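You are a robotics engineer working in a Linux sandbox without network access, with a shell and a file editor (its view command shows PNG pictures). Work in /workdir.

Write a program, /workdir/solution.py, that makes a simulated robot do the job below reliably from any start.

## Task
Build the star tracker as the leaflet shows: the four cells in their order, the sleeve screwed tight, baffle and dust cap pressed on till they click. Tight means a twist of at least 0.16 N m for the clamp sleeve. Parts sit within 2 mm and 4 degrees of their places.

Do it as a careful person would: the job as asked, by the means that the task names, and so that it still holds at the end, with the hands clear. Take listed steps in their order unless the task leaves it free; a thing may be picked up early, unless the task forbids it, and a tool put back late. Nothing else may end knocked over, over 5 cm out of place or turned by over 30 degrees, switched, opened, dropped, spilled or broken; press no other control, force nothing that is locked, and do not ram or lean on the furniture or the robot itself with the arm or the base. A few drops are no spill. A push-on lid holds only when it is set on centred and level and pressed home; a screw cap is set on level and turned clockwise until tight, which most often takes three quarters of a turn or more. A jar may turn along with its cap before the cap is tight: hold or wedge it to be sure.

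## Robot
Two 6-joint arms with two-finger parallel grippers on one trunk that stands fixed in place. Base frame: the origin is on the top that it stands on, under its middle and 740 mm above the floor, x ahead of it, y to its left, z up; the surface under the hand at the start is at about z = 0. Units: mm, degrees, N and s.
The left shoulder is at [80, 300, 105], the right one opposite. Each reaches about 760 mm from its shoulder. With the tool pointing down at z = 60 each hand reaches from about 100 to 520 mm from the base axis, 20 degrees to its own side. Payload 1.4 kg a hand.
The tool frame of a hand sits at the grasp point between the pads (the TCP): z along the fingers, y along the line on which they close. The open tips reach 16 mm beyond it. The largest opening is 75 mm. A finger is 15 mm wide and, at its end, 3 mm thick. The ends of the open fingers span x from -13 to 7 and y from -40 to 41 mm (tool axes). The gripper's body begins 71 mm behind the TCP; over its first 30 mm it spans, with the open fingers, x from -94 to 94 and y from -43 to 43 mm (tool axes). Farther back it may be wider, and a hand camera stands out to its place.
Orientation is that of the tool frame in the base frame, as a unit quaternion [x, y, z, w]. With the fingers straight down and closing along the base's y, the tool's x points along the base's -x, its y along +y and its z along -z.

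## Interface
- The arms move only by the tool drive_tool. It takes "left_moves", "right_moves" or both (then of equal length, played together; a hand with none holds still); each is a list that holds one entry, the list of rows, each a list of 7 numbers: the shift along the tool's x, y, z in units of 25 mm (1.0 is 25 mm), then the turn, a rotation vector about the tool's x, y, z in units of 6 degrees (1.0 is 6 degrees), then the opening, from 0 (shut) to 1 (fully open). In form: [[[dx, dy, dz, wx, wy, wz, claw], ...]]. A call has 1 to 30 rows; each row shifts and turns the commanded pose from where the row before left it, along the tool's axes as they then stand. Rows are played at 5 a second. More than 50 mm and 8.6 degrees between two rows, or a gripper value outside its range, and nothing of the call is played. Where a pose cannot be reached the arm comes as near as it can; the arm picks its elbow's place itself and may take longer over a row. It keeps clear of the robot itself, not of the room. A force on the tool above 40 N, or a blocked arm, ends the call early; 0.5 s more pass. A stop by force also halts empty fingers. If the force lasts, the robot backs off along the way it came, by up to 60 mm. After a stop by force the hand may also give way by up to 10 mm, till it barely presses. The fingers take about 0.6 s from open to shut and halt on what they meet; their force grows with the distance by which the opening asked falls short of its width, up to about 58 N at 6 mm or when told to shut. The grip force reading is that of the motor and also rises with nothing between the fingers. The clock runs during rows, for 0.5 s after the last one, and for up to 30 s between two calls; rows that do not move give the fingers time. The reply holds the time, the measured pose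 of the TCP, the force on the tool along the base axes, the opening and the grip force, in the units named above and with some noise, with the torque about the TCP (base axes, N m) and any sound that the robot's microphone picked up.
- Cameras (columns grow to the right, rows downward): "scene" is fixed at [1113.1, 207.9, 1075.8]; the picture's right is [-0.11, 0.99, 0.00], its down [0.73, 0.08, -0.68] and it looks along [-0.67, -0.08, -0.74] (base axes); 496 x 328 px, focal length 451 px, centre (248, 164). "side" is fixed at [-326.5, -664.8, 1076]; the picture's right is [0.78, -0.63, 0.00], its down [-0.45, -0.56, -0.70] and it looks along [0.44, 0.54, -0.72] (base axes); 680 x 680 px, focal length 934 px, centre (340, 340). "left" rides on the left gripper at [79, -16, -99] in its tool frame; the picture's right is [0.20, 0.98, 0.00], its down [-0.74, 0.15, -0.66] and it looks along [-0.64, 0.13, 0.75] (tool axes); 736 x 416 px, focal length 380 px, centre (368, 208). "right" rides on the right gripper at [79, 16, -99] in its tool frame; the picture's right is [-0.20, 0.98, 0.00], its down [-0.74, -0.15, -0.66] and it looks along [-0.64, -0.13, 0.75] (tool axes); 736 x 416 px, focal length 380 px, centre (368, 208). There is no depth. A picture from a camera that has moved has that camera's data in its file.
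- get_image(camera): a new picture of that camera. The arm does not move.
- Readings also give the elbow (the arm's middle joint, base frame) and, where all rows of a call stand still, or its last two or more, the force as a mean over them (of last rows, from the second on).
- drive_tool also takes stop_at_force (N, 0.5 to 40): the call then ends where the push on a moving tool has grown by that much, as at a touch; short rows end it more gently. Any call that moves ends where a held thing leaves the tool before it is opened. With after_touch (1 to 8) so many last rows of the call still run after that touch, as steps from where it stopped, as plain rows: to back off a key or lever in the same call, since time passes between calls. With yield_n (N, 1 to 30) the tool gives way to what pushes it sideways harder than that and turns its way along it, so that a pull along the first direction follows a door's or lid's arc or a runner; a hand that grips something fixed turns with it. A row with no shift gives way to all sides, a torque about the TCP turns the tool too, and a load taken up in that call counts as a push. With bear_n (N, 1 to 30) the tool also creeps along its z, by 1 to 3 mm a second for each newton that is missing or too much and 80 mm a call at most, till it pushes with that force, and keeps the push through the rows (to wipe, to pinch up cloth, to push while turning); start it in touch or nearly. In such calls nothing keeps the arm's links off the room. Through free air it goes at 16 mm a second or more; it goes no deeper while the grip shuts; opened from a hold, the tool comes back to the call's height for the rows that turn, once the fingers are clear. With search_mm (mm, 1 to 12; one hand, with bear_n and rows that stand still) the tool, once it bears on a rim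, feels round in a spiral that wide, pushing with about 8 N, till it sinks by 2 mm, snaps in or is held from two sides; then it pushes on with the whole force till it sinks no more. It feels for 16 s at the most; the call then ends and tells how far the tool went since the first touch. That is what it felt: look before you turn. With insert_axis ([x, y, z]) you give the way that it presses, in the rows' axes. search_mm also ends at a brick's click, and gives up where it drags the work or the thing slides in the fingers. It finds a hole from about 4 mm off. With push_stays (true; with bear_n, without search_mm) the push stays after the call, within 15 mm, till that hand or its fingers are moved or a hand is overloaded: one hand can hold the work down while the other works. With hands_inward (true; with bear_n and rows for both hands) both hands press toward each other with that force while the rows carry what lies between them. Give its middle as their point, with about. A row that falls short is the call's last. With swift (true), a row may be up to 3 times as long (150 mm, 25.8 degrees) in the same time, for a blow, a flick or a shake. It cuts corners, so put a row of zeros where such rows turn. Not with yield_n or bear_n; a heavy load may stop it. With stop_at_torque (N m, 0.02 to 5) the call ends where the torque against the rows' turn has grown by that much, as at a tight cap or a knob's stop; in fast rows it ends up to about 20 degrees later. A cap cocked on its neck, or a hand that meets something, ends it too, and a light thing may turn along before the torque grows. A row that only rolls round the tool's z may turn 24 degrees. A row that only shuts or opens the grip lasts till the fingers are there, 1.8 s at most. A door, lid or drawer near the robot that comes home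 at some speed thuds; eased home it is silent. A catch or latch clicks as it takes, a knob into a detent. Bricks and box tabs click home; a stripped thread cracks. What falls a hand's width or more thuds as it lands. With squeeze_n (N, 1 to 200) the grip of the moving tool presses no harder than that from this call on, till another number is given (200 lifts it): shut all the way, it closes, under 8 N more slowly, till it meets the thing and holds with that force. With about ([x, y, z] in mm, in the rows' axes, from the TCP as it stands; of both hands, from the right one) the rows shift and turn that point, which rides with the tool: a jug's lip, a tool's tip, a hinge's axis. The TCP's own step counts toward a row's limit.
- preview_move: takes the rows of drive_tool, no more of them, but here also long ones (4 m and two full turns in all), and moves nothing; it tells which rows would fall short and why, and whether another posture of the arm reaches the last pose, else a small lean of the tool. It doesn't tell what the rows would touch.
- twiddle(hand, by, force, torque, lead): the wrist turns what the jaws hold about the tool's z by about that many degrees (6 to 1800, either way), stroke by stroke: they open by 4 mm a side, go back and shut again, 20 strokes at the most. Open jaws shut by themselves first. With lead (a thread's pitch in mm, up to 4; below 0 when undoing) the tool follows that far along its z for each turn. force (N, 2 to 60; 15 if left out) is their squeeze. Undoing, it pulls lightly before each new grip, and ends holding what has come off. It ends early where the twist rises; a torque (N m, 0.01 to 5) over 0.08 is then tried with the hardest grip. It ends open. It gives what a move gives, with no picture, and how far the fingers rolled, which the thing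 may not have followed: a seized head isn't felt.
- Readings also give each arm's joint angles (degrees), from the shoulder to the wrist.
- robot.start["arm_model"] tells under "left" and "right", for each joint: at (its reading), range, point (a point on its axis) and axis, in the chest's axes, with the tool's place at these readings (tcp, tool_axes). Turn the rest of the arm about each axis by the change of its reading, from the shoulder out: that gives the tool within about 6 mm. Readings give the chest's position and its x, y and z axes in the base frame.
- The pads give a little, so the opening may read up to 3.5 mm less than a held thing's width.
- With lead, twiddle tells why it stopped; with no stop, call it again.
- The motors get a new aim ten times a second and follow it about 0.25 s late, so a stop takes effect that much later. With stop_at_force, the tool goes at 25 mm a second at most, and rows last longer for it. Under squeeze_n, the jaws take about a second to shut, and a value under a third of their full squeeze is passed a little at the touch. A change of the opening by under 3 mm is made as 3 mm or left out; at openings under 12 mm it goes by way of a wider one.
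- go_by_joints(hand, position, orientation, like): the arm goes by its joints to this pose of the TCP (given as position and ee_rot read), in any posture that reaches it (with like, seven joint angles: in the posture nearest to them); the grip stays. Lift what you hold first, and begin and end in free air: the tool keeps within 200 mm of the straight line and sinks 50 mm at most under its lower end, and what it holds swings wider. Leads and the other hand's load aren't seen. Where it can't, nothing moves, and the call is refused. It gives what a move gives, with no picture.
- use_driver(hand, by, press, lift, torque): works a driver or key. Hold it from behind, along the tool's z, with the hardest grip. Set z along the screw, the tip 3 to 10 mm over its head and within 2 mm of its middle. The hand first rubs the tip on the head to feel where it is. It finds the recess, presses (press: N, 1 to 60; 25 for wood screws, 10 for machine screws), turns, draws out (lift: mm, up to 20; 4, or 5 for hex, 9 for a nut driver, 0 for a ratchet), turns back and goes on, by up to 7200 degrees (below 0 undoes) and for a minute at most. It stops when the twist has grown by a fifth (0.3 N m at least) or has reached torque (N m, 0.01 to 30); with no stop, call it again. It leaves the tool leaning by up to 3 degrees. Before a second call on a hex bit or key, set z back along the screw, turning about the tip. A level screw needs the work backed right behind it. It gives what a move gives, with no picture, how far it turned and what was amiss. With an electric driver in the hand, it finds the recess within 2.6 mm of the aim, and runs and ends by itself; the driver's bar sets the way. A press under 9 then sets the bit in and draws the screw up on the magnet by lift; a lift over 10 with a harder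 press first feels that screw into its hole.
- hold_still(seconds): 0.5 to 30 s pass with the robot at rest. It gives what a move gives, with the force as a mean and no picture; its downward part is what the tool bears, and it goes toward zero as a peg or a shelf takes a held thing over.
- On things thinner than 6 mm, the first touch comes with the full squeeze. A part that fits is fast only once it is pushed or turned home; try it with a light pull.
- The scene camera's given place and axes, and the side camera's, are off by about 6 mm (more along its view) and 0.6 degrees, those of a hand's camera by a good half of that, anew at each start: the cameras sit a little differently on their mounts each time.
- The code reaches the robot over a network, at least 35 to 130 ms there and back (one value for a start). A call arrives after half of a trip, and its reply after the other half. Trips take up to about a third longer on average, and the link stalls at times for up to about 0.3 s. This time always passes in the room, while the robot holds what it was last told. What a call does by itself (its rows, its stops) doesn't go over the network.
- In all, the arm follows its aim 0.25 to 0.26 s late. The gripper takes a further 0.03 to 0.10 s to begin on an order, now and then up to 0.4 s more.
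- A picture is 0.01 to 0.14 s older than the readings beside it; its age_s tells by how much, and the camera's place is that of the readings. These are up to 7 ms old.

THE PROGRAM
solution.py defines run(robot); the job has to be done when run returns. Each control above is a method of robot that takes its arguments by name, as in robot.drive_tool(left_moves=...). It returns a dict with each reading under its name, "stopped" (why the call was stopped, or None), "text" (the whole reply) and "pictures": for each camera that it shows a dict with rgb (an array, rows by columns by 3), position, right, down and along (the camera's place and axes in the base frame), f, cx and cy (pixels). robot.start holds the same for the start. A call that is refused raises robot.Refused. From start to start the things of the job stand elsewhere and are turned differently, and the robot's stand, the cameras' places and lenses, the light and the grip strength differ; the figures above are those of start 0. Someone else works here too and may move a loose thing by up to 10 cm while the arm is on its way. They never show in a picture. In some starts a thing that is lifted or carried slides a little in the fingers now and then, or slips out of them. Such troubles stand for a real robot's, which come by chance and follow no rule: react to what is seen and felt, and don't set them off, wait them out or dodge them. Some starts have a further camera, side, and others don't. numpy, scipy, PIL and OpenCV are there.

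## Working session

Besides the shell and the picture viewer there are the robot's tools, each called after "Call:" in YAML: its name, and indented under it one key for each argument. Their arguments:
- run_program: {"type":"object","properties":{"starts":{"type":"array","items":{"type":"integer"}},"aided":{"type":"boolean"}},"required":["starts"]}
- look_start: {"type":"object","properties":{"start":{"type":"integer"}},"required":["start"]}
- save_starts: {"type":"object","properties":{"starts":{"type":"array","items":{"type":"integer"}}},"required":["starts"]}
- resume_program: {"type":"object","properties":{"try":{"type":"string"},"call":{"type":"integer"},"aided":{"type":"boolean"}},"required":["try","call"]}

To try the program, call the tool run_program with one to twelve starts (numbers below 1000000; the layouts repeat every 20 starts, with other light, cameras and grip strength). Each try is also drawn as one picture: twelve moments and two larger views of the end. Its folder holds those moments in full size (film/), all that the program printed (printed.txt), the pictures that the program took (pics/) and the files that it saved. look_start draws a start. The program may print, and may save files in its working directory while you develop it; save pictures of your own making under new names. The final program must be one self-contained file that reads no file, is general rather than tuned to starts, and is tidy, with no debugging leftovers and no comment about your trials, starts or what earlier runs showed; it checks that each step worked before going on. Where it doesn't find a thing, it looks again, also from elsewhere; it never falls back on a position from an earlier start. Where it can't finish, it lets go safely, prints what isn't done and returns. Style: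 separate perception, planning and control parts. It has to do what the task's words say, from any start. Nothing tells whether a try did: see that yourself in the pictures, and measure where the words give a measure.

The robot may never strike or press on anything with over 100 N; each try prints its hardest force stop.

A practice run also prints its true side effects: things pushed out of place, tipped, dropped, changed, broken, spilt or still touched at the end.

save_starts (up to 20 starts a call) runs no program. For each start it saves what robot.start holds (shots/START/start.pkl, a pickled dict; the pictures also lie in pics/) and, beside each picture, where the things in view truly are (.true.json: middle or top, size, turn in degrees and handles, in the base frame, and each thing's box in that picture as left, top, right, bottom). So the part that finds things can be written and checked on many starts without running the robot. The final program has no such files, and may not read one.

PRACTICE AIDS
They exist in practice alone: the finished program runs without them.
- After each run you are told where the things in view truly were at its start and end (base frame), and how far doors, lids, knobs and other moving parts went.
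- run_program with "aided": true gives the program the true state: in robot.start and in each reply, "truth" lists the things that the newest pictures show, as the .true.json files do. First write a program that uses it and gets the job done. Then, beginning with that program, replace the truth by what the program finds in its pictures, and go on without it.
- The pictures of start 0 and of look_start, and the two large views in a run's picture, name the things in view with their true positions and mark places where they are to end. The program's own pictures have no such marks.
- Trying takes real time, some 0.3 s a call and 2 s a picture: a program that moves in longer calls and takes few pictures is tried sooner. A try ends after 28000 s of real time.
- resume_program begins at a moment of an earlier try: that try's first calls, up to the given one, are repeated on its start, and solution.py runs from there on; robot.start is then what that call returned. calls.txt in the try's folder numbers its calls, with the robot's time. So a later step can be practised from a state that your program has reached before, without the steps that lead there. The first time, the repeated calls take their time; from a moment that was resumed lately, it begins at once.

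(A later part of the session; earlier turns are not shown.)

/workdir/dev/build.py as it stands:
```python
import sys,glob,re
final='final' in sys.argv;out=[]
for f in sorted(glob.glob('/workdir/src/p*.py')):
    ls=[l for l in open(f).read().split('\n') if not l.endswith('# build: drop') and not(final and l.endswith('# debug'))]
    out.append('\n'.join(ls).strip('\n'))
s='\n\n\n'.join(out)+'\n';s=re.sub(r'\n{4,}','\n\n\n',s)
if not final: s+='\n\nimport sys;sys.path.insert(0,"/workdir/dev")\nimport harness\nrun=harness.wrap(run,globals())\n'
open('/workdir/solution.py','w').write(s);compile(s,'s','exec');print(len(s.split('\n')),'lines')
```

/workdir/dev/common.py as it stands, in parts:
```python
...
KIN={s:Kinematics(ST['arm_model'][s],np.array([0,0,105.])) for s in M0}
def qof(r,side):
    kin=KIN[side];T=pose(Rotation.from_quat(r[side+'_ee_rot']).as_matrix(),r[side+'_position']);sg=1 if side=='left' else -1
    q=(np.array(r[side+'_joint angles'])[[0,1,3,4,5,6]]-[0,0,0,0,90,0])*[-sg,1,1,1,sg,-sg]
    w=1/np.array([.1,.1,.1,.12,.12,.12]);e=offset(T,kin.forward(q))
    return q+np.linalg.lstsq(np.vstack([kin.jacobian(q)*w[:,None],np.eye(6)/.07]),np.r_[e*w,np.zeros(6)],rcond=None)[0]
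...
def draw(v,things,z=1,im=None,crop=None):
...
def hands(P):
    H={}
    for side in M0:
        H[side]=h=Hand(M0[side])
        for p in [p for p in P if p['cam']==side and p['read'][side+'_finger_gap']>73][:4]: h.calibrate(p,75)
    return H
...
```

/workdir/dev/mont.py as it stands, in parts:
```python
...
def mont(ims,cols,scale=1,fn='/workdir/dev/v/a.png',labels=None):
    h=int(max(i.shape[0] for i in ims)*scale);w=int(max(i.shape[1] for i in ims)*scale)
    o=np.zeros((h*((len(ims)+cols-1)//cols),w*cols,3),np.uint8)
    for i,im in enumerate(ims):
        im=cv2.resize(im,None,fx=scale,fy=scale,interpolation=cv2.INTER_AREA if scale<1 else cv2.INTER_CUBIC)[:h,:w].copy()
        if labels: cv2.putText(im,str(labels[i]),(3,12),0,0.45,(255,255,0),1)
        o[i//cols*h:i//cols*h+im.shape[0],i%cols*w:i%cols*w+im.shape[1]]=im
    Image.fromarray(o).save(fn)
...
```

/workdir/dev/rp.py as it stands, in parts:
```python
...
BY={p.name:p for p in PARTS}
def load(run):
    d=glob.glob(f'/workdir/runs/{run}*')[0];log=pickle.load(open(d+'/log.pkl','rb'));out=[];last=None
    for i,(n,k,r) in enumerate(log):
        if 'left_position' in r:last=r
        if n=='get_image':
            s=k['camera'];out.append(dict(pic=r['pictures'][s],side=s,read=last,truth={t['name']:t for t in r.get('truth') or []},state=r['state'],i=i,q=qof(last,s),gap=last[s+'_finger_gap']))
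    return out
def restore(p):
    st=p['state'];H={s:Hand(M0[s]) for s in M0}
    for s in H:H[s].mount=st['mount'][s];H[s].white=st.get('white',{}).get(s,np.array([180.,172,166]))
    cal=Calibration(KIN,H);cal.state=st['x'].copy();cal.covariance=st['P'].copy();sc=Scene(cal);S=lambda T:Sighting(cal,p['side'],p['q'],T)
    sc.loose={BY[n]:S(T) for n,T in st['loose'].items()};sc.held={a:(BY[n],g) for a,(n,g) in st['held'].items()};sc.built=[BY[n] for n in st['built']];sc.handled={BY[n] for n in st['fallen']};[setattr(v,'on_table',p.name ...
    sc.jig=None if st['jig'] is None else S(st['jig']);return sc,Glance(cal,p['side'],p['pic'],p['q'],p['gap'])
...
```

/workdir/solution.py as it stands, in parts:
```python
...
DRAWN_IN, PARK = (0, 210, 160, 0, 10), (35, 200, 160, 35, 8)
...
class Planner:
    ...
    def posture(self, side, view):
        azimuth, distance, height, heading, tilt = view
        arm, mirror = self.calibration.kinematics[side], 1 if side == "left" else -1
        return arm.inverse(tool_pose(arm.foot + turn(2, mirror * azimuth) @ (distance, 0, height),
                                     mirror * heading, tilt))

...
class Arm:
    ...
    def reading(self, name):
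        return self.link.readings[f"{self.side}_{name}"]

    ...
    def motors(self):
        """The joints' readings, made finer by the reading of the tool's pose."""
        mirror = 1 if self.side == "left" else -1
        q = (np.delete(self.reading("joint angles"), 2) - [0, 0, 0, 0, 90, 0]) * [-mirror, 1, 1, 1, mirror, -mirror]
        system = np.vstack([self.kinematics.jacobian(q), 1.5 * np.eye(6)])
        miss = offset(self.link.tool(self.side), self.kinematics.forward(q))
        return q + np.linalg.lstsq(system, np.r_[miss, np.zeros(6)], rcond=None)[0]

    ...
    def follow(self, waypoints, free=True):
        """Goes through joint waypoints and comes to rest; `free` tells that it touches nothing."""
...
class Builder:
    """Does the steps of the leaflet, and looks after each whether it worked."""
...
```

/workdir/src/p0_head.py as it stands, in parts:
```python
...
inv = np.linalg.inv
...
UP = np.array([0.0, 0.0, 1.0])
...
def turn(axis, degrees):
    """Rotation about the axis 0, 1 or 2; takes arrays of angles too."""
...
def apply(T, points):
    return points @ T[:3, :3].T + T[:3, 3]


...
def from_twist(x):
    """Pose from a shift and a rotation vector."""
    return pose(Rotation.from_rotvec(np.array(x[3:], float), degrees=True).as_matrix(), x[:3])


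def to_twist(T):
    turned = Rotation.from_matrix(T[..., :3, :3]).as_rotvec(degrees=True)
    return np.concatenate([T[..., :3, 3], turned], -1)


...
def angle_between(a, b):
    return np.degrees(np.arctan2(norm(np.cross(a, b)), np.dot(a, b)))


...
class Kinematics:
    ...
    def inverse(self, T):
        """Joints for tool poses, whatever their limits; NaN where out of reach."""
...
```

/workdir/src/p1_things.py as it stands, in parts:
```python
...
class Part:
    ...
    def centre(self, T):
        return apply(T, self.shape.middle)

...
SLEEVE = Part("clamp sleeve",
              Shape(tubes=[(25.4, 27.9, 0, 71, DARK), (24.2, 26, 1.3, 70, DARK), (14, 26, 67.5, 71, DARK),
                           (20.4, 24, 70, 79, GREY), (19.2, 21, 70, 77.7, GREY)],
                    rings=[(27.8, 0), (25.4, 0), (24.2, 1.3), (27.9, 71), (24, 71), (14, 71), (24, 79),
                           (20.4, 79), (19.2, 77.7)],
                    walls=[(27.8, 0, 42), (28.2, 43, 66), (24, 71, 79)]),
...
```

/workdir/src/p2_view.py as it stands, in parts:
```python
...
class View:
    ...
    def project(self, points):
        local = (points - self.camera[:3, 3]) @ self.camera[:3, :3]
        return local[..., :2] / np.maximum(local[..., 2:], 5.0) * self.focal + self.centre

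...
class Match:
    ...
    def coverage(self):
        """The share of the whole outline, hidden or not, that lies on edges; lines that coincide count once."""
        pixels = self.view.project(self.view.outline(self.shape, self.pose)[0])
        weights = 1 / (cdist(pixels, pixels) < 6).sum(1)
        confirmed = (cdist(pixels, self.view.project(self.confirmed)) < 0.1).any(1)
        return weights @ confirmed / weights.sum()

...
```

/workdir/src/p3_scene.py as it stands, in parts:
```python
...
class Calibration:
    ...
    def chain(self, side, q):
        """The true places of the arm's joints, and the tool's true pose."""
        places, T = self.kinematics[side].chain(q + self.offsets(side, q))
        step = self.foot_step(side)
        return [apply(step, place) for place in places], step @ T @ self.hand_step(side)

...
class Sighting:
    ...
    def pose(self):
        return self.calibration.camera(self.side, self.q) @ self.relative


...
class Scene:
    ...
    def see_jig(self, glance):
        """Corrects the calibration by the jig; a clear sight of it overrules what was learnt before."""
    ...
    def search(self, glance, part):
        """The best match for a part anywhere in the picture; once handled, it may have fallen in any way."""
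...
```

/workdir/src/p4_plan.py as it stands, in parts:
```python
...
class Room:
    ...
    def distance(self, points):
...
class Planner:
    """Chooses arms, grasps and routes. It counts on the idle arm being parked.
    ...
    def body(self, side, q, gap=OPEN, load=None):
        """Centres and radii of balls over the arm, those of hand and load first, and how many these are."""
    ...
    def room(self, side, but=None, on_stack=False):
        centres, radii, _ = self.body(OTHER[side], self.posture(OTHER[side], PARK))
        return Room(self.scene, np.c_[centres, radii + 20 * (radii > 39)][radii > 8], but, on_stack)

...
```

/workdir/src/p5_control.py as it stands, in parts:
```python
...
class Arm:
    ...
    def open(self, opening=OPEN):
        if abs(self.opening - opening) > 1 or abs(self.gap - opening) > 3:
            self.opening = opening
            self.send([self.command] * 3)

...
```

```bash
cd /workdir/dev; export OMP_NUM_THREADS=1 OPENBLAS_NUM_THREADS=1; cat > t70.py <<'E'
from rp import *
d=glob.glob(f'/workdir/runs/033_start86*')[0];log=pickle.load(open(d+'/log.pkl','rb'));s='left';K=KIN[s]
print(log[0][0],log[0][2].keys())
T=None
for i,(n,k,r) in enumerate(log):
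    if T is None and s+'_position' in r: T=pose(Rotation.from_quat(r[s+'_ee_rot']).as_matrix(),r[s+'_position'])
    if i==0: continue
    rows=k.get(s+'_moves',[[]])[0]
    for j,row in enumerate(rows):
        T=T@from_twist(np.r_[np.array(row[:3])*25,np.array(row[3:6])*6])
        if i in(192,223,224,225): print('   ',j,T[:3,3],K.inverse(T))
    if i in(189,190,192,195,220,222,223,224,225): print(i,'cmd',T[:3,3],K.inverse(T),'got',qof(r,s));print('      ',r['text'][:400].replace('\n',' | ') if i in(192,223,225) else '')
    if r.get('stopped') and s+'_position' in r: T=pose(Rotation.from_quat(r[s+'_ee_rot']).as_matrix(),r[s+'_position'])
    if i>226:break
E
python3 t70.py; cat harness.py
```

```text
start dict_keys(['stopped', 'text', 't', 'left_position', 'left_ee_rot', 'left_ft_force', 'left_moment', 'left_finger_gap', 'left_gripper_force', 'left_joint angles', 'left_elbow', 'right_position', 'right_ee_rot', 'right_ft_force', 'right_moment', 'right_finger_gap', 'right_gripper_force', 'right_joint angles', 'right_elbow', 'chest position', 'chest axes', 'truth', 'pictures', 'arm_model'])
189 cmd [ 260.8 -197.8  108.8] [-49.7  61.3  46.5  67.5 -64.7 -87. ] got [-49.6  59.5  47.9  67.  -62.8 -87.6]
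       
190 cmd [ 262.9 -197.2   96.4] [-49.7  61.7  46.3  67.5 -61.5 -86.7] got [-49.6  60.1  47.   67.8 -62.6 -87.1]
       
    0 [ 262.7 -197.   104.5] [-49.7  61.7  44.5  69.8 -61.5 -86.7]
    1 [ 262.6 -196.9  108.6] [-49.7  61.7  43.6  70.8 -61.5 -86.7]
    2 [ 261.  -196.8  132.7] [-49.7  59.8  43.1  71.3 -63.3 -86.7]
    3 [ 258.8 -195.9  156.9] [-49.7  57.8  42.6  71.9 -65.  -86.7]
    4 [ 258.6 -195.6  161.6] [-49.7  57.8  41.5  73.  -65.  -86.8]
    5 [ 258.3 -195.2  166.6] [-49.7  57.8  40.4  74.2 -65.  -86.8]
    6 [ 257.8 -194.9  172.7] [-49.7  57.8  39.1  75.4 -65.2 -86.8]
    7 [ 259.9 -197.2  146.8] [-49.7  61.5  37.8  76.6 -65.2 -86.8]
    8 [ 266.9 -193.8  153.1] [-48.8  61.5  36.4  77.9 -65.2 -86.6]
    9 [ 266.8 -193.9  156.9] [-48.8  62.   34.8  79.3 -65.5 -86.6]
    10 [ 266.6 -193.8  161.5] [-48.8  62.3  33.1  80.7 -65.5 -86.6]
    11 [ 266.5 -193.6  166.1] [-48.8  62.8  31.1  82.3 -65.5 -86.6]
    12 [ 266.1 -193.4  171.4] [-48.8  63.3  28.9  83.9 -65.8 -86.3]
    13 [ 265.9 -193.2  176. ] [-48.8  64.1  26.3  85.8 -65.8 -86.3]
    14 [ 265.9 -193.2  176. ] [-48.8  64.1  26.3  85.8 -65.8 -86.3]
    15 [ 265.9 -193.2  176. ] [-48.8  64.1  26.3  85.8 -65.8 -86.3]
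192 cmd [ 265.9 -193.2  176. ] [-48.8  64.1  26.3  85.8 -65.8 -86.3] got [-49.1  63.3  26.8  74.5 -64.6 -86.3]
       t: 311.0 | left_position: [276.7, -208.5, 180.4] | left_ee_rot: [-0.199, 0.817, -0.306, -0.447] | left_ft_force: [-8.9, 3.2, -4.5] | left_mean force: [-9.35, 4.17, -3.63] | left_moment: [-0.55, -0.51, 0.02] | left_finger_gap: 55.2 | left_gripper_force: 37.9 | left_joint angles: [49.1, 63.3, 0.0, 26.8, 74.4, 25.4, 86.3] | left_elbow: [226.9, 106.9, 224.0] | right_position: [221.5, -415.1, 157.7] | right_ee_rot: [0.293, 
195 cmd [ 266.4 -190.9  210.9] [-48.8  48.   48.   66.8 -62.7 -98.5] got [-49.1  50.3  48.3  68.  -62.9 -97.4]
       
220 cmd [ 259.8 -200.9  113.6] [-50.2  62.8  40.3  72.8 -61.4 -86.8] got [-50.   62.   40.9  73.1 -59.2 -87.4]
       
222 cmd [ 259.8 -200.9  113.6] [-50.2  62.8  40.3  72.8 -61.4 -86.8] got [-50.   62.2  40.4  73.2 -60.4 -87.4]
       
    0 [ 272.9 -192.   118. ] [-48.5  65.   35.   78.6 -61.4 -84.5]
    1 [ 279.5 -186.   122.6] [-47.5  66.8  30.3  83.3 -61.4 -82.5]
    2 [ 288.4 -180.6  121.7] [-46.5  69.7  23.6  88.  -59.6 -80.4]
    3 [ 288.4 -180.6  121.7] [-46.5  69.7  23.6  88.  -59.6 -80.4]
    4 [ 288.4 -180.6  121.7] [-46.5  69.7  23.6  88.  -59.6 -80.4]
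223 cmd [ 288.4 -180.6  121.7] [-46.5  69.7  23.6  88.  -59.6 -80.4] got [-48.3  65.2  27.9  74.5 -63.  -68.3]
       t: 356.6 | left_position: [278.4, -196.4, 148.8] | left_ee_rot: [-0.091, 0.845, -0.351, -0.394] | left_ft_force: [-18.0, 32.3, 2.0] | left_mean force: [-29.48, 34.05, 2.0] | left_moment: [-1.33, -3.81, -0.04] | left_finger_gap: 75.3 | left_gripper_force: 1.4 | left_joint angles: [48.3, 65.2, 0.0, 27.9, 74.5, 27.0, 68.3] | left_elbow: [233.0, 106.0, 216.0] | right_position: [220.8, -414.4, 157.7] | right_ee_rot: [0.293,
    0 [ 286.6 -188.8  146.9] [-47.1  71.1  16.1  83.3 -63.  -65.4]
    1 [ 286.6 -188.8  146.9] [-47.1  71.1  16.1  83.3 -63.  -65.4]
    2 [ 286.6 -188.8  146.9] [-47.1  71.1  16.1  83.3 -63.  -65.4]
224 cmd [ 286.6 -188.8  146.9] [-47.1  71.1  16.1  83.3 -63.  -65.4] got [-48.4  66.2  28.6  74.7 -63.3 -64.6]
       
    0 [ 285.5 -185.2  134.9] [-47.   71.1  18.9  82.6 -63.4 -61.6]
    1 [ 285.5 -185.2  134.9] [-47.   71.1  18.9  82.6 -63.4 -61.6]
    2 [ 285.5 -185.2  134.9] [-47.   71.1  18.9  82.6 -63.4 -61.6]
225 cmd [ 285.5 -185.2  134.9] [-47.   71.1  18.9  82.6 -63.4 -61.6] got [-48.3  80.9  11.3  90.1 -63.9 -51.2]
       t: 361.4 | left_position: [266.6, -179.6, 82.4] | left_ee_rot: [-0.032, 0.848, -0.328, -0.415] | left_ft_force: [-1.6, 9.6, 2.3] | left_mean force: [-33.9, 55.28, -0.51] | left_moment: [-0.88, -0.96, -0.07] | left_finger_gap: 75.0 | left_gripper_force: 0.9 | left_joint angles: [48.3, 80.9, 0.0, 11.3, 90.1, 26.1, 51.2] | left_elbow: [247.0, 90.2, 146.9] | right_position: [220.8, -414.6, 157.6] | right_ee_rot: [0.293, 0.
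import sys,pickle,traceback,time,numpy as np,cv2,copy
np.set_printoptions(suppress=True,linewidth=200,precision=1)
class Log:
    def __init__(s,robot): s._r=robot;s.start=robot.start;s.Refused=robot.Refused;s.log=[('start',{},robot.start)];s.npic=0;s.b=None;s.prev={}
    def __getattr__(s,n):
        f=getattr(s._r,n)
        def g(**k):
            r=f(**k);c=dict(r,tag=str(len(s.log)))
            if n=='get_image':
                print(f'  pic {s.npic} call {len(s.log)} {k["camera"]}');s.npic+=1
                b=s.b;sc=b.scene
                c['state']=dict(white={a:h.white for a,h in b.calibration.hands.items()},x=b.calibration.state.copy(),P=b.calibration.covariance.copy(),mount={a:h.mount for a,h in b.calibration.hands.items()},loose={p.name:v.pose for p,v in sc.loose.items()},held={a:(p.name,g) for a,(p,g) in sc.held.items()},built=[p.name for p in sc.built],fallen=[p.name for p in sc.handled],rests=[p.name for p,v in sc.loose.items() if v.on_table],taken=sc.slid_to,jig=sc.jig and sc.jig.pose,leaflet=sc.leaflet)
                cur={t['name']:t for t in r.get('truth') or []}
                for nm,t in cur.items():
                    v=(tuple(t['centre']),t['tilt'])
                    if nm in s.prev and s.prev[nm]!=v: print('     TRUE',nm,t['centre'],'tilt',t['tilt'],'z',t['foot_top_z'])
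                    s.prev[nm]=v
            if r.get('heard'):print('  HEARD',r['heard'],'call',len(s.log))
            s.log.append((n,k,c));return r
        return g
def wrap(run,G):
    def go(robot):
        out=sys.stdout;sys.stdout=open('out.txt','w',buffering=1);R=Log(robot);B=G['Builder'];init=B.__init__;t0=time.process_time()
        def new(s,r): init(s,r);R.b=s
        B.__init__=new
        try: run(R)
        except Exception: traceback.print_exc(file=sys.stdout);print('EXC',traceback.format_exc()[-300:],file=out)
        finally:
            print('END',R.b.link.readings['t'],'calls',len(R.log),'pics',R.npic,'cpu',round(time.process_time()-t0));pickle.dump(R.log,open('log.pkl','wb'))
            txt=open('out.txt').read().split('\n');print(*[l[:90] for l in txt if l.startswith(('Stopped','END'))][-6:],sep='\n',file=out)
    return go
```

```bash
cd /workdir/dev; export OMP_NUM_THREADS=1 OPENBLAS_NUM_THREADS=1; ls ../runs/033_start86/film; cat > t71.py <<'E'
from rp import *
P=load('033_start86');sc,g=restore(P[61]);pl=Planner(sc,{'left':[],'right':[]});s='left';K=KIN[s]
print('hand',K.hand,'wrist',K.wrist,'fore',K.fore,K.fore_bend,'upper',K.upper)
for q in ([-49.5,50.5,50.6,64.6,-62.2,-98],[-49.3,50.9,47.1,68.2,-61.1,-97.8],[-50,62.2,40.4,73.2,-60.4,-87.4],[-49.1,63.3,26.8,74.5,-64.6,-86.3],[-48.3,65.2,27.9,74.5,-63,-68.3],[-48.4,66.2,28.6,74.7,-63.3,-64.6],[-48.3,80.9,11.3,90.1,-63.9,-51.2]):
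    q=np.array(q,float);(sh,el,pi,ya),T=K.chain(q)
    F=pose(turn(2,q[0])@turn(1,q[1]+q[2]),pi)   # forearm frame: origin pitch joint, z along the forearm
    cam=apply(inv(F),(T@sc.calibration.hands[s].mount)[:3,3])
    c,r,h=pl.body(s,q);room=pl.room(s,SLEEVE,True);d=room.distance(c[:-3])-r[:-3]
    hb=apply(inv(F),c[22:34])
    print(q,'cam in forearm frame',cam,'min room',d.min().round(),d.argmin(),'elbow',apply(inv(F),el))
print(hb)
E
python3 t71.py
```

```text
00_0s.png
01_27s.png
02_78s.png
03_127s.png
04_164s.png
05_205s.png
06_259s.png
07_322s.png
08_399s.png
09_550s.png
10_680s.png
11_826s.png
hand [ 43.9   0.  166.3] wrist 74.02536526009852 fore 252.16887198859416 -13.758355014976246 upper 264.0722817714877
[-49.5  50.5  50.6  64.6 -62.2 -98. ] cam in forearm frame [ -10.1 -113.9   30.4] min room 86.0 10 elbow [  60.    -0.  -244.9]
[-49.3  50.9  47.1  68.2 -61.1 -97.8] cam in forearm frame [  -6.1 -115.3   31.4] min room 96.0 10 elbow [  60.     0.  -244.9]
[-50.   62.2  40.4  73.2 -60.4 -87.4] cam in forearm frame [   1.1 -117.9   10.9] min room 40.0 14 elbow [  60.    -0.  -244.9]
[-49.1  63.3  26.8  74.5 -64.6 -86.3] cam in forearm frame [  -6.4 -112.6    6.4] min room 69.0 10 elbow [  60.    -0.  -244.9]
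[-48.3  65.2  27.9  74.5 -63.  -68.3] cam in forearm frame [   9.6 -113.2  -27.8] min room 54.0 9 elbow [  60.     0.  -244.9]
[-48.4  66.2  28.6  74.7 -63.3 -64.6] cam in forearm frame [  12.7 -111.8  -34.7] min room 43.0 4 elbow [  60.     0.  -244.9]
[-48.3  80.9  11.3  90.1 -63.9 -51.2] cam in forearm frame [  12.2 -106.   -62.1] min room 4.0 1 elbow [  60.    -0.  -244.9]
[[106.4 -71.3 -50. ]
 [ 93.8 -78.  -27.1]
 [ 81.2 -84.8  -4.2]
 [150.2 -51.2 -17.5]
 [126.8 -63.7  24.9]
 [126.5 -58.8 -32.8]
 [103.1 -71.3   9.6]
 [101.  -36.2 -10.7]
 [ 81.    5.2  -9.5]
 [ 55.3 -62.9 -37.9]
 [ 27.6 -75.8 -51.2]
 [  1.7 -99.  -64.1]]
```

```bash
cd /workdir/dev; export OMP_NUM_THREADS=1 OPENBLAS_NUM_THREADS=1; cat >> t71.py <<'E'
print('leaflet est',to_twist(sc.leaflet))
R=turn(2,14);L=pose(R,np.r_[586,-269,0]-R[:,0]*96.5);print('true',to_twist(L));B=L@pose(turn(1,32))
for q in ([-49.5,50.5,50.6,64.6,-62.2,-98],[-50,62.2,40.4,73.2,-60.4,-87.4],[-49.1,63.3,26.8,74.5,-64.6,-86.3],[-48.3,65.2,27.9,74.5,-63,-68.3],[-48.3,80.9,11.3,90.1,-63.9,-51.2]):
    c,r,h=pl.body(s,np.array(q,float));print(q);print('   base',c[h-4],c[h],c[h+1],' board frame',apply(inv(B),c[[h-4,h,h+1]]).ravel())
im=cv2.imread('/workdir/runs/033_start86/film/07_322s.png');print(im.shape);cv2.imwrite('v/a.png',cv2.resize(im,None,fx=1400/im.shape[1],fy=1400/im.shape[1],interpolation=cv2.INTER_CUBIC))
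E
python3 t71.py | tail -13
```

```text
leaflet est [ 478. -294.    0.    0.    0.   12.]
true [ 492.4 -292.3    0.     0.     0.    14. ]
[-49.5, 50.5, 50.6, 64.6, -62.2, -98]
   base [377.9 -66.6 204.7] [ 412.2 -106.6  217.2] [369.1 -58.  276.6]  board frame [-156.3  246.7  143.7 -142.9  199.6  166.7 -200.   257.2  201.3]
[-50, 62.2, 40.4, 73.2, -60.4, -87.4]
   base [386.1 -81.7 151.7] [ 421.1 -123.2  154.6] [385.7 -82.8 224.6]  board frame [-124.6  230.1  101.  -105.9  181.4  116.2 -163.8  229.1  162.5]
[-49.1, 63.3, 26.8, 74.5, -64.6, -86.3]
   base [398.1 -84.4 203.6] [ 432.6 -124.2  217. ] [388.4 -74.9 275.3]  board frame [-142.8  224.6  150.9 -129.7  177.6  174.9 -186.8  236.1  207.8]
[-48.3, 65.2, 27.9, 74.5, -63, -68.3]
   base [405.2 -81.1 182.1] [ 441.  -121.1  192.7] [398.2 -74.8 254.3]  board frame [-124.9  226.   136.7 -109.2  178.6  158.9 -167.6  233.8  195.1]
[-48.3, 80.9, 11.3, 90.1, -63.9, -51.2]
   base [406.6 -81.2 116.7] [ 443.3 -122.2  113.2] [412.2 -88.9 188.9]  board frame [ -89.1  225.6   81.9  -65.5  177.    92.6 -124.3  216.8  145. ]
(400, 640, 3)
```

View /workdir/dev/v/a.png

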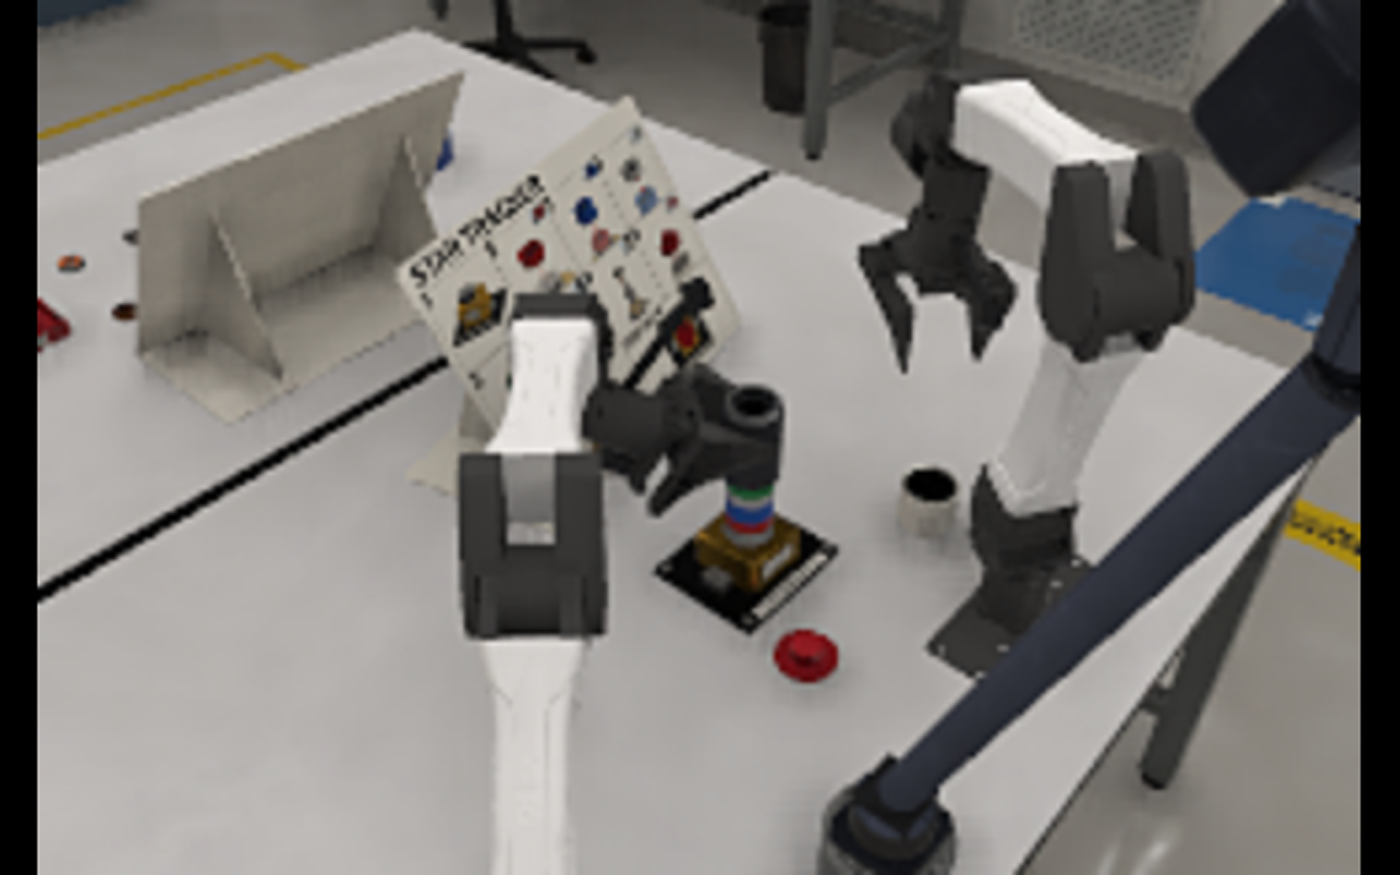

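```bash
cd /workdir/dev; export OMP_NUM_THREADS=1 OPENBLAS_NUM_THREADS=1; cat > t72.py <<'E'
from rp import *
d=glob.glob(f'/workdir/runs/033_start86*')[0];log=pickle.load(open(d+'/log.pkl','rb'));s='left';K=KIN[s]
for i in (192,223,224,225):
    r=log[i][2];print(i,[l for l in r['text'].split('\n') if not l.startswith(('left_','right_','chest'))])
print(log[0][2]['arm_model']['left']['range'])
# all moments with a large pitch and yaw
rows=[]
for d in sorted(glob.glob('/workdir/runs/0[23]*/log.pkl')):
    try: log=pickle.load(open(d,'rb'))
    except Exception: continue
    for i,(n,k,r) in enumerate(log):
        for s in('left','right'):
            if s+'_moves' in k and s+'_position' in r:
                q=qof(r,s);rows.append((d.split('/')[-2],i,s,q))
    del log
pickle.dump(rows,open('/tmp/allq.pkl','wb'))
Q=np.array([r[3] for r in rows]);print(len(Q))
for lo in range(20,90,5):
    m=(np.abs(Q[:,4])>=lo)&(np.abs(Q[:,4])<lo+5)
    if m.any(): print('yaw',lo,m.sum(),'max pitch',np.sort(Q[m,3])[-4:],'min elbow',np.sort(Q[m,2])[:3])
E
time python3 t72.py
```

```text
192 ['t: 311.0', "left joints allow a turn about the tool's z of: [0.0, -30.0]"]
223 ['t: 356.6', "left joints allow a turn about the tool's z of: [0.0, -40.0]", 'stops so far: 1, the hardest at 179 N', 'stopped in row 5 (left hand): the force on the tool passed its limit at 179 N (the readings are from after the stop); the commanded pose is now the measured one']
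224 ['t: 357.9', "left joints allow a turn about the tool's z of: [0.0, -50.0]", 'stops so far: 2, the hardest at 208 N', 'stopped in row 2 (left hand): the force on the tool passed its limit at 208 N (the readings are from after the stop); the commanded pose is now the measured one']
225 ['t: 361.4', "left joints allow a turn about the tool's z of: [0.0, -60.0]", 'stops so far: 3, the hardest at 272 N', 'stopped in row 3 (left hand): the force on the tool passed its limit at 272 N (the readings are from after the stop); the commanded pose is now the measured one']
[[-148.0, 173.0], [-88.0, 118.0], [0.0, 0.0], [2.0, 175.0], [-88.0, 88.0], [2.0, 178.0], [-118.0, 118.0]]
21600
yaw 20 597 max pitch [79.4 79.6 79.6 83. ] min elbow [43.4 45.5 49.4]
yaw 25 310 max pitch [82.5 83.1 83.5 83.7] min elbow [46.6 50.7 55.2]
yaw 30 364 max pitch [74.6 75.  76.5 80.2] min elbow [53.4 54.3 54.5]
yaw 35 279 max pitch [74.4 74.7 75.  75.2] min elbow [56.3 62.2 62.4]
yaw 40 153 max pitch [74.9 75.  75.6 80.7] min elbow [53.6 53.8 57.1]
yaw 45 453 max pitch [76.8 76.9 77.7 83.6] min elbow [62.5 64.4 69.1]
yaw 50 196 max pitch [71.7 73.2 75.7 77.5] min elbow [39.5 45.8 45.9]
yaw 55 117 max pitch [72.1 72.2 72.3 73.1] min elbow [40.9 42.1 42.2]
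yaw 60 118 max pitch [74.5 74.7 75.1 90.1] min elbow [11.3 26.8 27.9]
yaw 65 111 max pitch [64.1 64.8 65.4 72.9] min elbow [97.6 98.1 98.2]
yaw 70 59 max pitch [60.5 60.7 61.4 63.2] min elbow [100.4 101.  101.1]
real	0m13.056s
user	0m8.005s
sys	0m2.736s
```

```bash
cd /workdir; python3 dev/build.py; cat >> solution.py <<'E'
def build(b):
    for side, arm in b.arms.items():
        arm.follow([b.planner.posture(side, view) for view in (DRAWN_IN, DRAWN_IN, PARK)])
    arm=b.arms['left']
    def sweep(sh,el,yaw,roll):
        q=np.array([45,sh,el,50,yaw,roll],float);arm.lags=dict(arm.LAGS);out=[]
        try:
            arm.follow([q],False)
            for p in (66,72,76,80,83,86):
                q[3]=p;arm.follow([q.copy()],False);d=arm.motors-q;out.append(round(float(arm.motors[3]),1))
                if np.abs(d).max()>2.5: out.append(('BLOCK',d.round(1).tolist()));break
            q[3]=50;arm.follow([q],False)
        except Trouble as e: out.append(str(e)[:90])
        print('SW',sh,el,yaw,roll,out,np.round(arm.reading('ft_force')))
    for yaw in (-64,-78,-50,64,78):
        for roll in (-110,-86,-60,0,60,86,110): sweep(0,75,yaw,roll)
    for el in (45,35,30,27,24): sweep(35,el,-64,-86)
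    for el in (35,27,22): sweep(35,el,0,0)
    arm.follow([np.array([45,0,75,50,0,0.])])
Builder.build=build;Builder.finish=lambda b:None
E
```

```text
2029 lines
```

Call:
run_program:
  starts: [86]
  aided: true

```text
start 86: the program ran to its end; ended at 477 s after 296 calls; force stops 0; side effects: none; picture: runs/034_start86/film.png
truly, at the start (base frame, mm): filter cell middle [141.0, -480.0, 9.0], turned -4.0 degrees; thick lens cell middle [366.0, -64.0, 13.0], turned -47.0 degrees; aperture cell middle [225.0, 1.0, 8.0], turned 100.0 degrees; thin lens cell middle [376.0, -287.0, 10.0], turned 91.0 degrees; clamp sleeve middle [466.0, 105.0, 28.0], turned -42.0 degrees; light baffle middle [180.0, -337.0, 28.0], turned -23.0 degrees; dust cap middle [165.0, -121.0, 12.0], turned 30.0 degrees; leaflet middle [586.0, -269.0, 133.0], turned -76.0 degrees
truly, at the end (base frame, mm): filter cell middle [141.0, -480.0, 9.0], turned -4.0 degrees; thick lens cell middle [366.0, -64.0, 13.0], turned -47.0 degrees; aperture cell middle [225.0, 1.0, 8.0], turned 100.0 degrees; thin lens cell middle [376.0, -287.0, 10.0], turned 91.0 degrees; clamp sleeve middle [466.0, 105.0, 28.0], turned -42.0 degrees; light baffle middle [180.0, -337.0, 28.0], turned -23.0 degrees; dust cap middle [165.0, -121.0, 12.0], turned 30.0 degrees; leaflet middle [586.0, -269.0, 133.0], turned -76.0 degrees
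END 477.3 calls 297 pics 0 cpu 2
```

```bash
cd /workdir; cut -c1-260 runs/034_start86/out.txt
```

```text
SW 0 75 -64 -110 [65.9, 73.1, 77.1, 80.8, 83.5, 86.0] [-2. -2. -4.]
SW 0 75 -64 -86 [65.8, 72.3, 77.0, 80.9, 83.1, 86.3] [1. 3. 2.]
SW 0 75 -64 -60 [66.5, 72.1, 75.7, 79.7, 82.8, 86.0] [-2. -2. -2.]
SW 0 75 -64 0 [65.1, 71.6, 75.8, 79.0, 83.2, 86.5] [-2. -2. -2.]
SW 0 75 -64 60 [65.8, 72.1, 75.8, 79.3, 82.3, 85.8] [-2. -4. -4.]
SW 0 75 -64 86 [66.1, 72.9, 75.6, 80.7, 83.8, 86.4] [-1. -2. -2.]
SW 0 75 -64 110 [66.7, 72.1, 75.7, 80.2, 83.7, 86.1] [-1. -1.  0.]
SW 0 75 -78 -110 [66.0, 71.0, 77.6, 80.9, 81.6, 86.0] [-1. -0.  0.]
SW 0 75 -78 -86 [66.0, 72.0, 75.7, 80.5, 84.1, 85.5] [-1. -1. -0.]
SW 0 75 -78 -60 [66.4, 71.2, 76.1, 79.5, 82.0, 85.3] [-2.  0.  0.]
SW 0 75 -78 0 [65.2, 70.4, 75.2, 78.7, 82.0, 84.6] [0. 1. 1.]
SW 0 75 -78 60 [65.9, 71.7, 76.4, 79.9, 83.3, 86.4] [-1. -1. -1.]
SW 0 75 -78 86 [66.5, 69.4, ('BLOCK', [-0.1, 0.4, -0.4, -2.6, -0.1, -0.7])] [1. 4. 3.]
SW 0 75 -78 110 [64.3, 72.1, 76.2, 79.3, 82.3, 86.0] [-1. -0. -0.]
SW 0 75 -50 -110 [67.0, 72.9, 76.8, 79.9, 82.8, 86.5] [-2. -4. -4.]
SW 0 75 -50 -86 [66.6, 72.8, 76.3, 80.8, 83.8, 86.2] [-1.  1.  3.]
SW 0 75 -50 -60 [65.7, 72.4, 76.3, 80.4, 83.6, 87.0] [-0.  0.  2.]
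SW 0 75 -50 0 [66.3, 72.5, 76.6, 81.0, 83.5, 86.4] [-2. -2. -2.]
SW 0 75 -50 60 [66.6, 72.1, 76.3, 80.7, 83.9, 86.4] [-2. -1. -1.]
SW 0 75 -50 86 [65.9, 72.0, 75.8, 79.3, 82.9, 86.5] [-2. -0. -1.]
SW 0 75 -50 110 [66.3, 72.2, 75.7, 80.0, 83.5, 86.7] [-1. -2. -2.]
SW 0 75 64 -110 [67.3, 72.8, 77.0, 81.6, 84.0, 84.5] [-0. -0. -2.]
SW 0 75 64 -86 [67.3, 72.8, 76.5, 81.2, 84.3, 84.7] [ 0.  1. -2.]
SW 0 75 64 -60 [66.5, 73.2, 76.8, 79.9, 83.9, 84.6] [-2. -2. -1.]
SW 0 75 64 0 [67.2, 72.9, 77.4, 81.5, 83.4, 84.5] [-1. -3. -2.]
SW 0 75 64 60 [67.5, 73.0, 76.8, 81.4, 83.8, 84.5] [-2. -1. -3.]
SW 0 75 64 86 [66.8, 73.3, 78.3, 82.6, ('BLOCK', [-0.4, 0.2, -0.8, 2.6, 0.1, -0.3])] [4. 1. 4.]
SW 0 75 64 110 [67.5, 73.9, 77.4, 81.2, 84.3, 84.5] [-4. -2. -4.]
SW 0 75 78 -110 [68.7, ('BLOCK', [-0.2, 0.3, -1.8, 2.7, 0.5, -0.3])] [4. 2. 2.]
SW 0 75 78 -86 [68.2, 73.8, 77.7, 80.8, 81.3, 81.6, ('BLOCK', [-0.1, 0.1, 0.3, -4.4, -0.1, -0.2])] [1. 0. 2.]
SW 0 75 78 -60 [66.8, 74.7, ('BLOCK', [0.2, 0.2, -0.8, 2.7, 0.5, -0.2])] [ 2. -2.  2.]
SW 0 75 78 0 [68.1, 74.6, ('BLOCK', [-0.0, 0.2, -0.2, 2.6, 0.2, -1.5])] [ 1. -0.  1.]
SW 0 75 78 60 [67.7, 73.3, 77.5, 81.8, 82.6, 82.4, ('BLOCK', [-0.2, -0.7, 0.3, -3.6, -0.3, 1.1])] [-4. -1. -4.]
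SW 0 75 78 86 [69.0, ('BLOCK', [0.1, 0.5, 0.3, 3.0, 0.5, -0.8])] [ 2. -0. -2.]
SW 0 75 78 110 [68.7, ('BLOCK', [0.0, -0.4, -1.4, 2.7, -0.2, -1.5])] [ 1. -0.  2.]
SW 35 45 -64 -86 [65.7, 73.6, 76.1, 80.1, 83.7, 85.7] [-1. -1. -2.]
SW 35 35 -64 -86 [64.7, ('BLOCK', [-0.3, -0.4, 3.0, -1.3, 0.5, 0.1])] [-3. -4. -4.]
SW 35 30 -64 -86 [65.8, 70.5, ('BLOCK', [0.1, 0.2, 5.0, -1.5, -0.2, -0.8])] [1. 2. 2.]
SW 35 27 -64 -86 [62.5, ('BLOCK', [0.2, -0.3, 4.3, -3.5, 0.3, -0.1])] [-0. -2.  0.]
SW 35 24 -64 -86 [63.8, ('BLOCK', [0.3, -1.4, 4.3, -2.2, 0.0, 0.1])] [-1. -2. -1.]
SW 35 35 0 0 [65.7, 71.3, 75.6, 80.1, 81.8, 82.0, ('BLOCK', [-0.0, -0.5, -0.0, -4.0, -0.0, -0.4])] [3. 3. 2.]
SW 35 27 0 0 [65.3, 71.6, 76.4, 79.2, 81.4, ('BLOCK', [-0.1, -3.1, 4.0, -1.6, 0.1, -0.1])] [-5. -4. -5.]
SW 35 22 0 0 [63.7, ('BLOCK', [-0.1, -0.7, 4.3, -2.3, 0.2, 0.3])] [-3. -2. -3.]
END 477.3 calls 297 pics 0 cpu 2
```

```bash
cd /workdir/dev; export OMP_NUM_THREADS=1 OPENBLAS_NUM_THREADS=1; cat > t73.py <<'E'
from rp import *
import io,contextlib
part=BY[sys.argv[1]];ims=[];lab=[]
for run,idx in eval(sys.argv[2]):
  P=load(run);known={}
  for p in P: known.update(p['truth']);p['known']=dict(known)
  for i in idx:
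    sc,g=restore(P[i]);t=P[i]['known'][part.name];c=np.array(t['centre'])
    with contextlib.redirect_stdout(io.StringIO()): sc.see_jig(g)
    sc.loose.pop(part,None);sc.handled.add(part);m=sc.search(g,part)
    print(run,i,c,t['tilt'],'|',m and (m,round(m.coverage(),2),part.centre(m.pose),round(angle_between(m.pose[:3,2],UP)),m.rests))
    im=draw(g.view,[(part.shape,m.pose)] if m else [],2);x,y=(g.view.project(part.centre(m.pose) if m else c)*2).astype(int);x=np.clip(x,200,im.shape[1]-200);y=np.clip(y,200,im.shape[0]-200);ims.append(im[y-200:y+200,x-200:x+200]);lab.append(run[-2:]+':'+str(i))
mont(ims,4,labels=lab)
E
python3 t73.py "aperture cell" "[('033_start88',[31,32,33,34,37,40,43,47,52]),('033_start95',[33,35,46])]"
```

```text
033_start88 31 [ 90. 153.   8.] 180 | None
033_start88 32 [ 90. 153.   8.] 180 | None
033_start88 33 [ 90. 153.   8.] 180 | None
033_start88 34 [ 90. 153.   8.] 180 | None
033_start88 37 [ 90. 153.   8.] 180 | ([n155 sight1.00 e0.74 c0.89 s2.6], np.float64(0.52), array([217.4,  26.6,  26.6]), 66, False)
033_start88 40 [ 90. 153.   8.] 180 | ([n143 sight1.00 e0.86 c1.00 s2.1], np.float64(0.74), array([227.8,  47.4,  25.8]), 94, False)
033_start88 43 [ 90. 153.   8.] 180 | None
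033_start88 47 [ 90. 153.   8.] 180 | ([n154 sight1.00 e0.75 c0.85 s2.3], np.float64(0.68), array([222.4, -10.9,  18.5]), 101, False)
033_start88 52 [ 90. 153.   8.] 180 | ([n121 sight1.00 e0.87 c0.99 s0.9], np.float64(0.67), array([227.5,  36.9,  20.1]), 95, False)
033_start95 33 [ 256. -159.   21.] 62 | ([n118 sight1.00 e0.78 c0.90 s2.7], np.float64(0.52), array([176.4, -17.5,  16.9]), 80, False)
033_start95 35 [ 256. -159.   21.] 62 | ([n155 sight1.00 e0.69 c0.87 s2.3], np.float64(0.52), array([172. , -35.6,  30.5]), 72, False)
033_start95 46 [ 256. -159.   21.] 62 | ([n115 sight1.00 e0.77 c1.00 s2.5], np.float64(0.53), array([179.9, -44.2,  17. ]), 98, False)
```

View /workdir/dev/v/a.png

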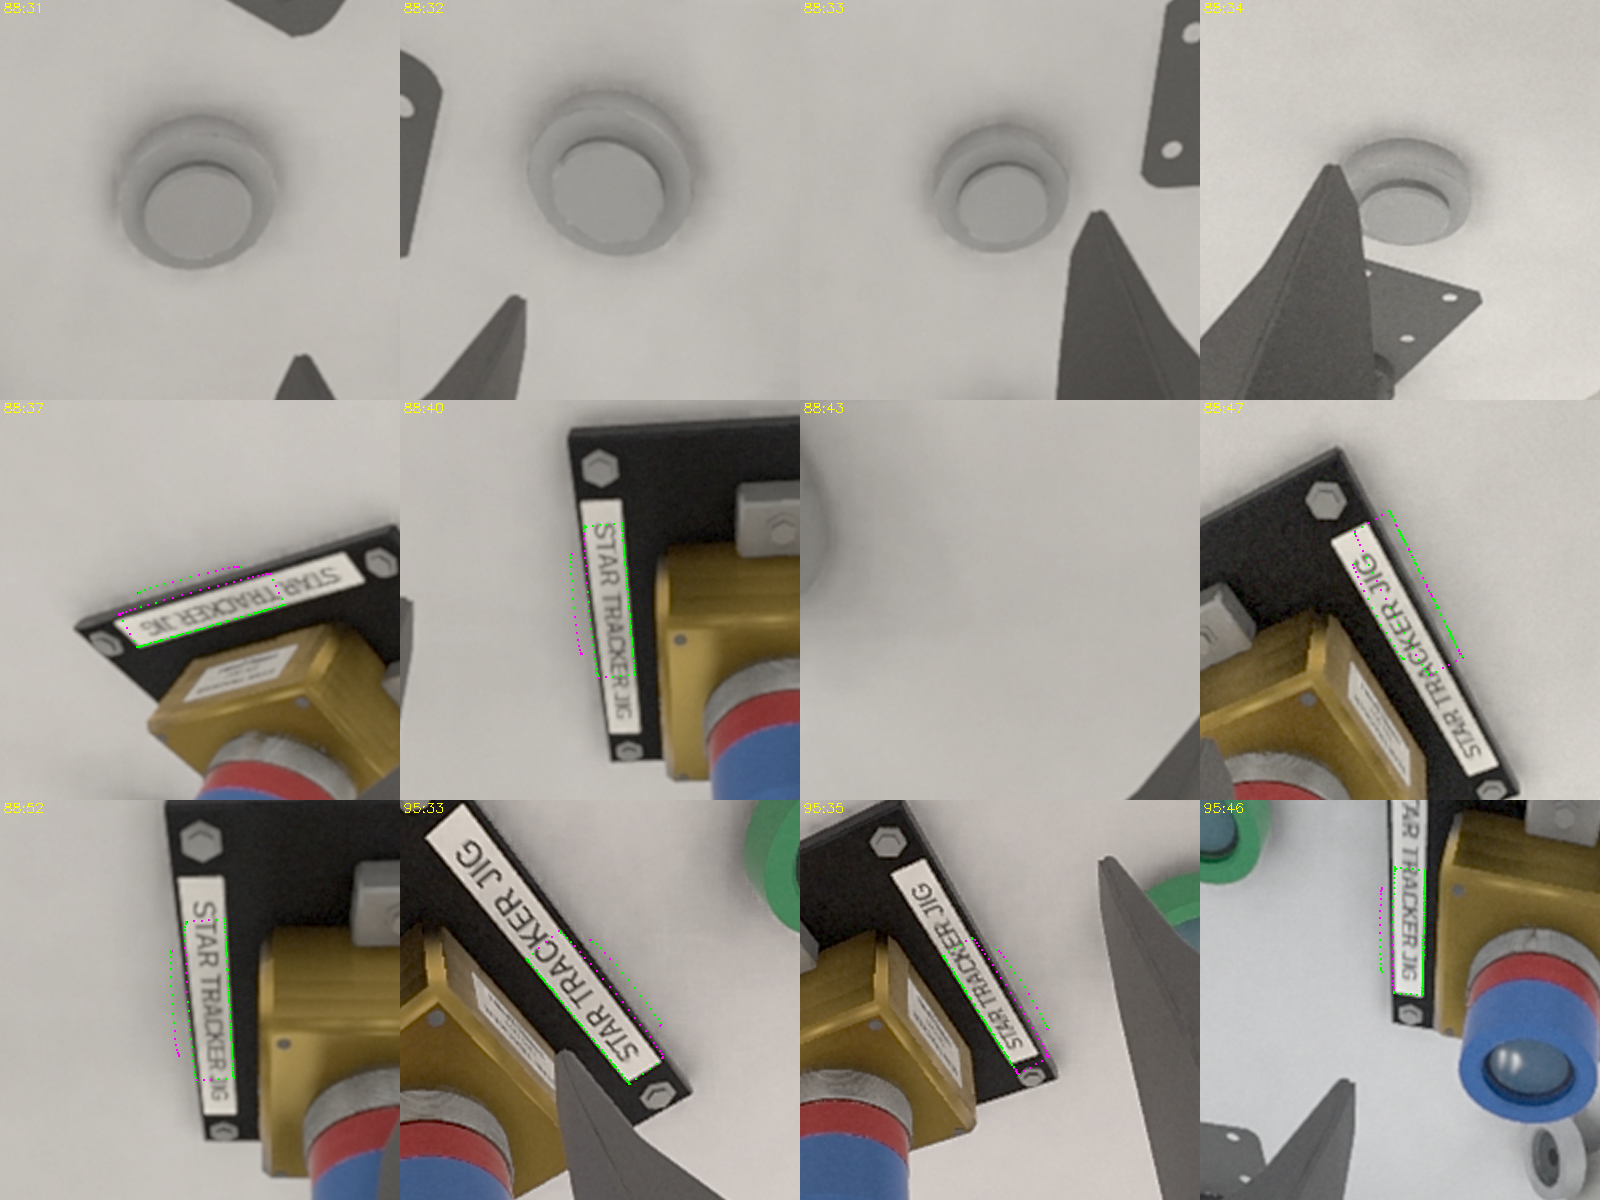

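```bash
cd /workdir/dev; export OMP_NUM_THREADS=1 OPENBLAS_NUM_THREADS=1; python3 rp.py 033_start95 "[33,43,45,46]" 1 None 2
```

```text
pic 33
   jig [n567 sight0.95 e0.90 c0.96 s2.4]
   ends clamp sleeve [n283 sight1.00 e0.78 c0.98 s0.5] [n363 sight1.00 e0.49 c0.98 s0.4] 0.29
   ends aperture cell [n119 sight1.00 e0.79 c0.90 s2.7] [n169 sight1.00 e0.43 c0.83 s0.9] 0.34
   found aperture cell [168.6 -17.6  15.6  -0.5  79.6   0.5] [n119 sight1.00 e0.79 c0.90 s2.7]
pic 43
   jig [n523 sight0.98 e0.79 c0.98 s1.0]
   loose light baffle [n220 sight0.84 e0.58 c0.78 s0.3] False
   lost light baffle [n220 sight0.84 e0.58 c0.78 s0.3]
   loose aperture cell None None
   lost aperture cell None
   found aperture cell [235.3 -31.5  97.4  -0.3   5.6   0.6] [n154 sight1.00 e0.73 c0.98 s5.5]
pic 45
   jig [n468 sight0.82 e0.72 c0.97 s1.2]
   found light baffle [ 300.3 -183.5   -1.3    0.3    0.1    0. ] [n232 sight1.00 e0.61 c0.91 s1.3]
pic 46
   jig [n530 sight0.89 e0.78 c0.94 s0.9]
   ends aperture cell [n96 sight1.00 e0.80 c1.00 s2.7] [n94 sight1.00 e0.46 c0.98 s1.2] 0.34
   found aperture cell [171.5 -40.9  14.9  -0.3  99.2   0.4] [n96 sight1.00 e0.80 c1.00 s2.7]
```

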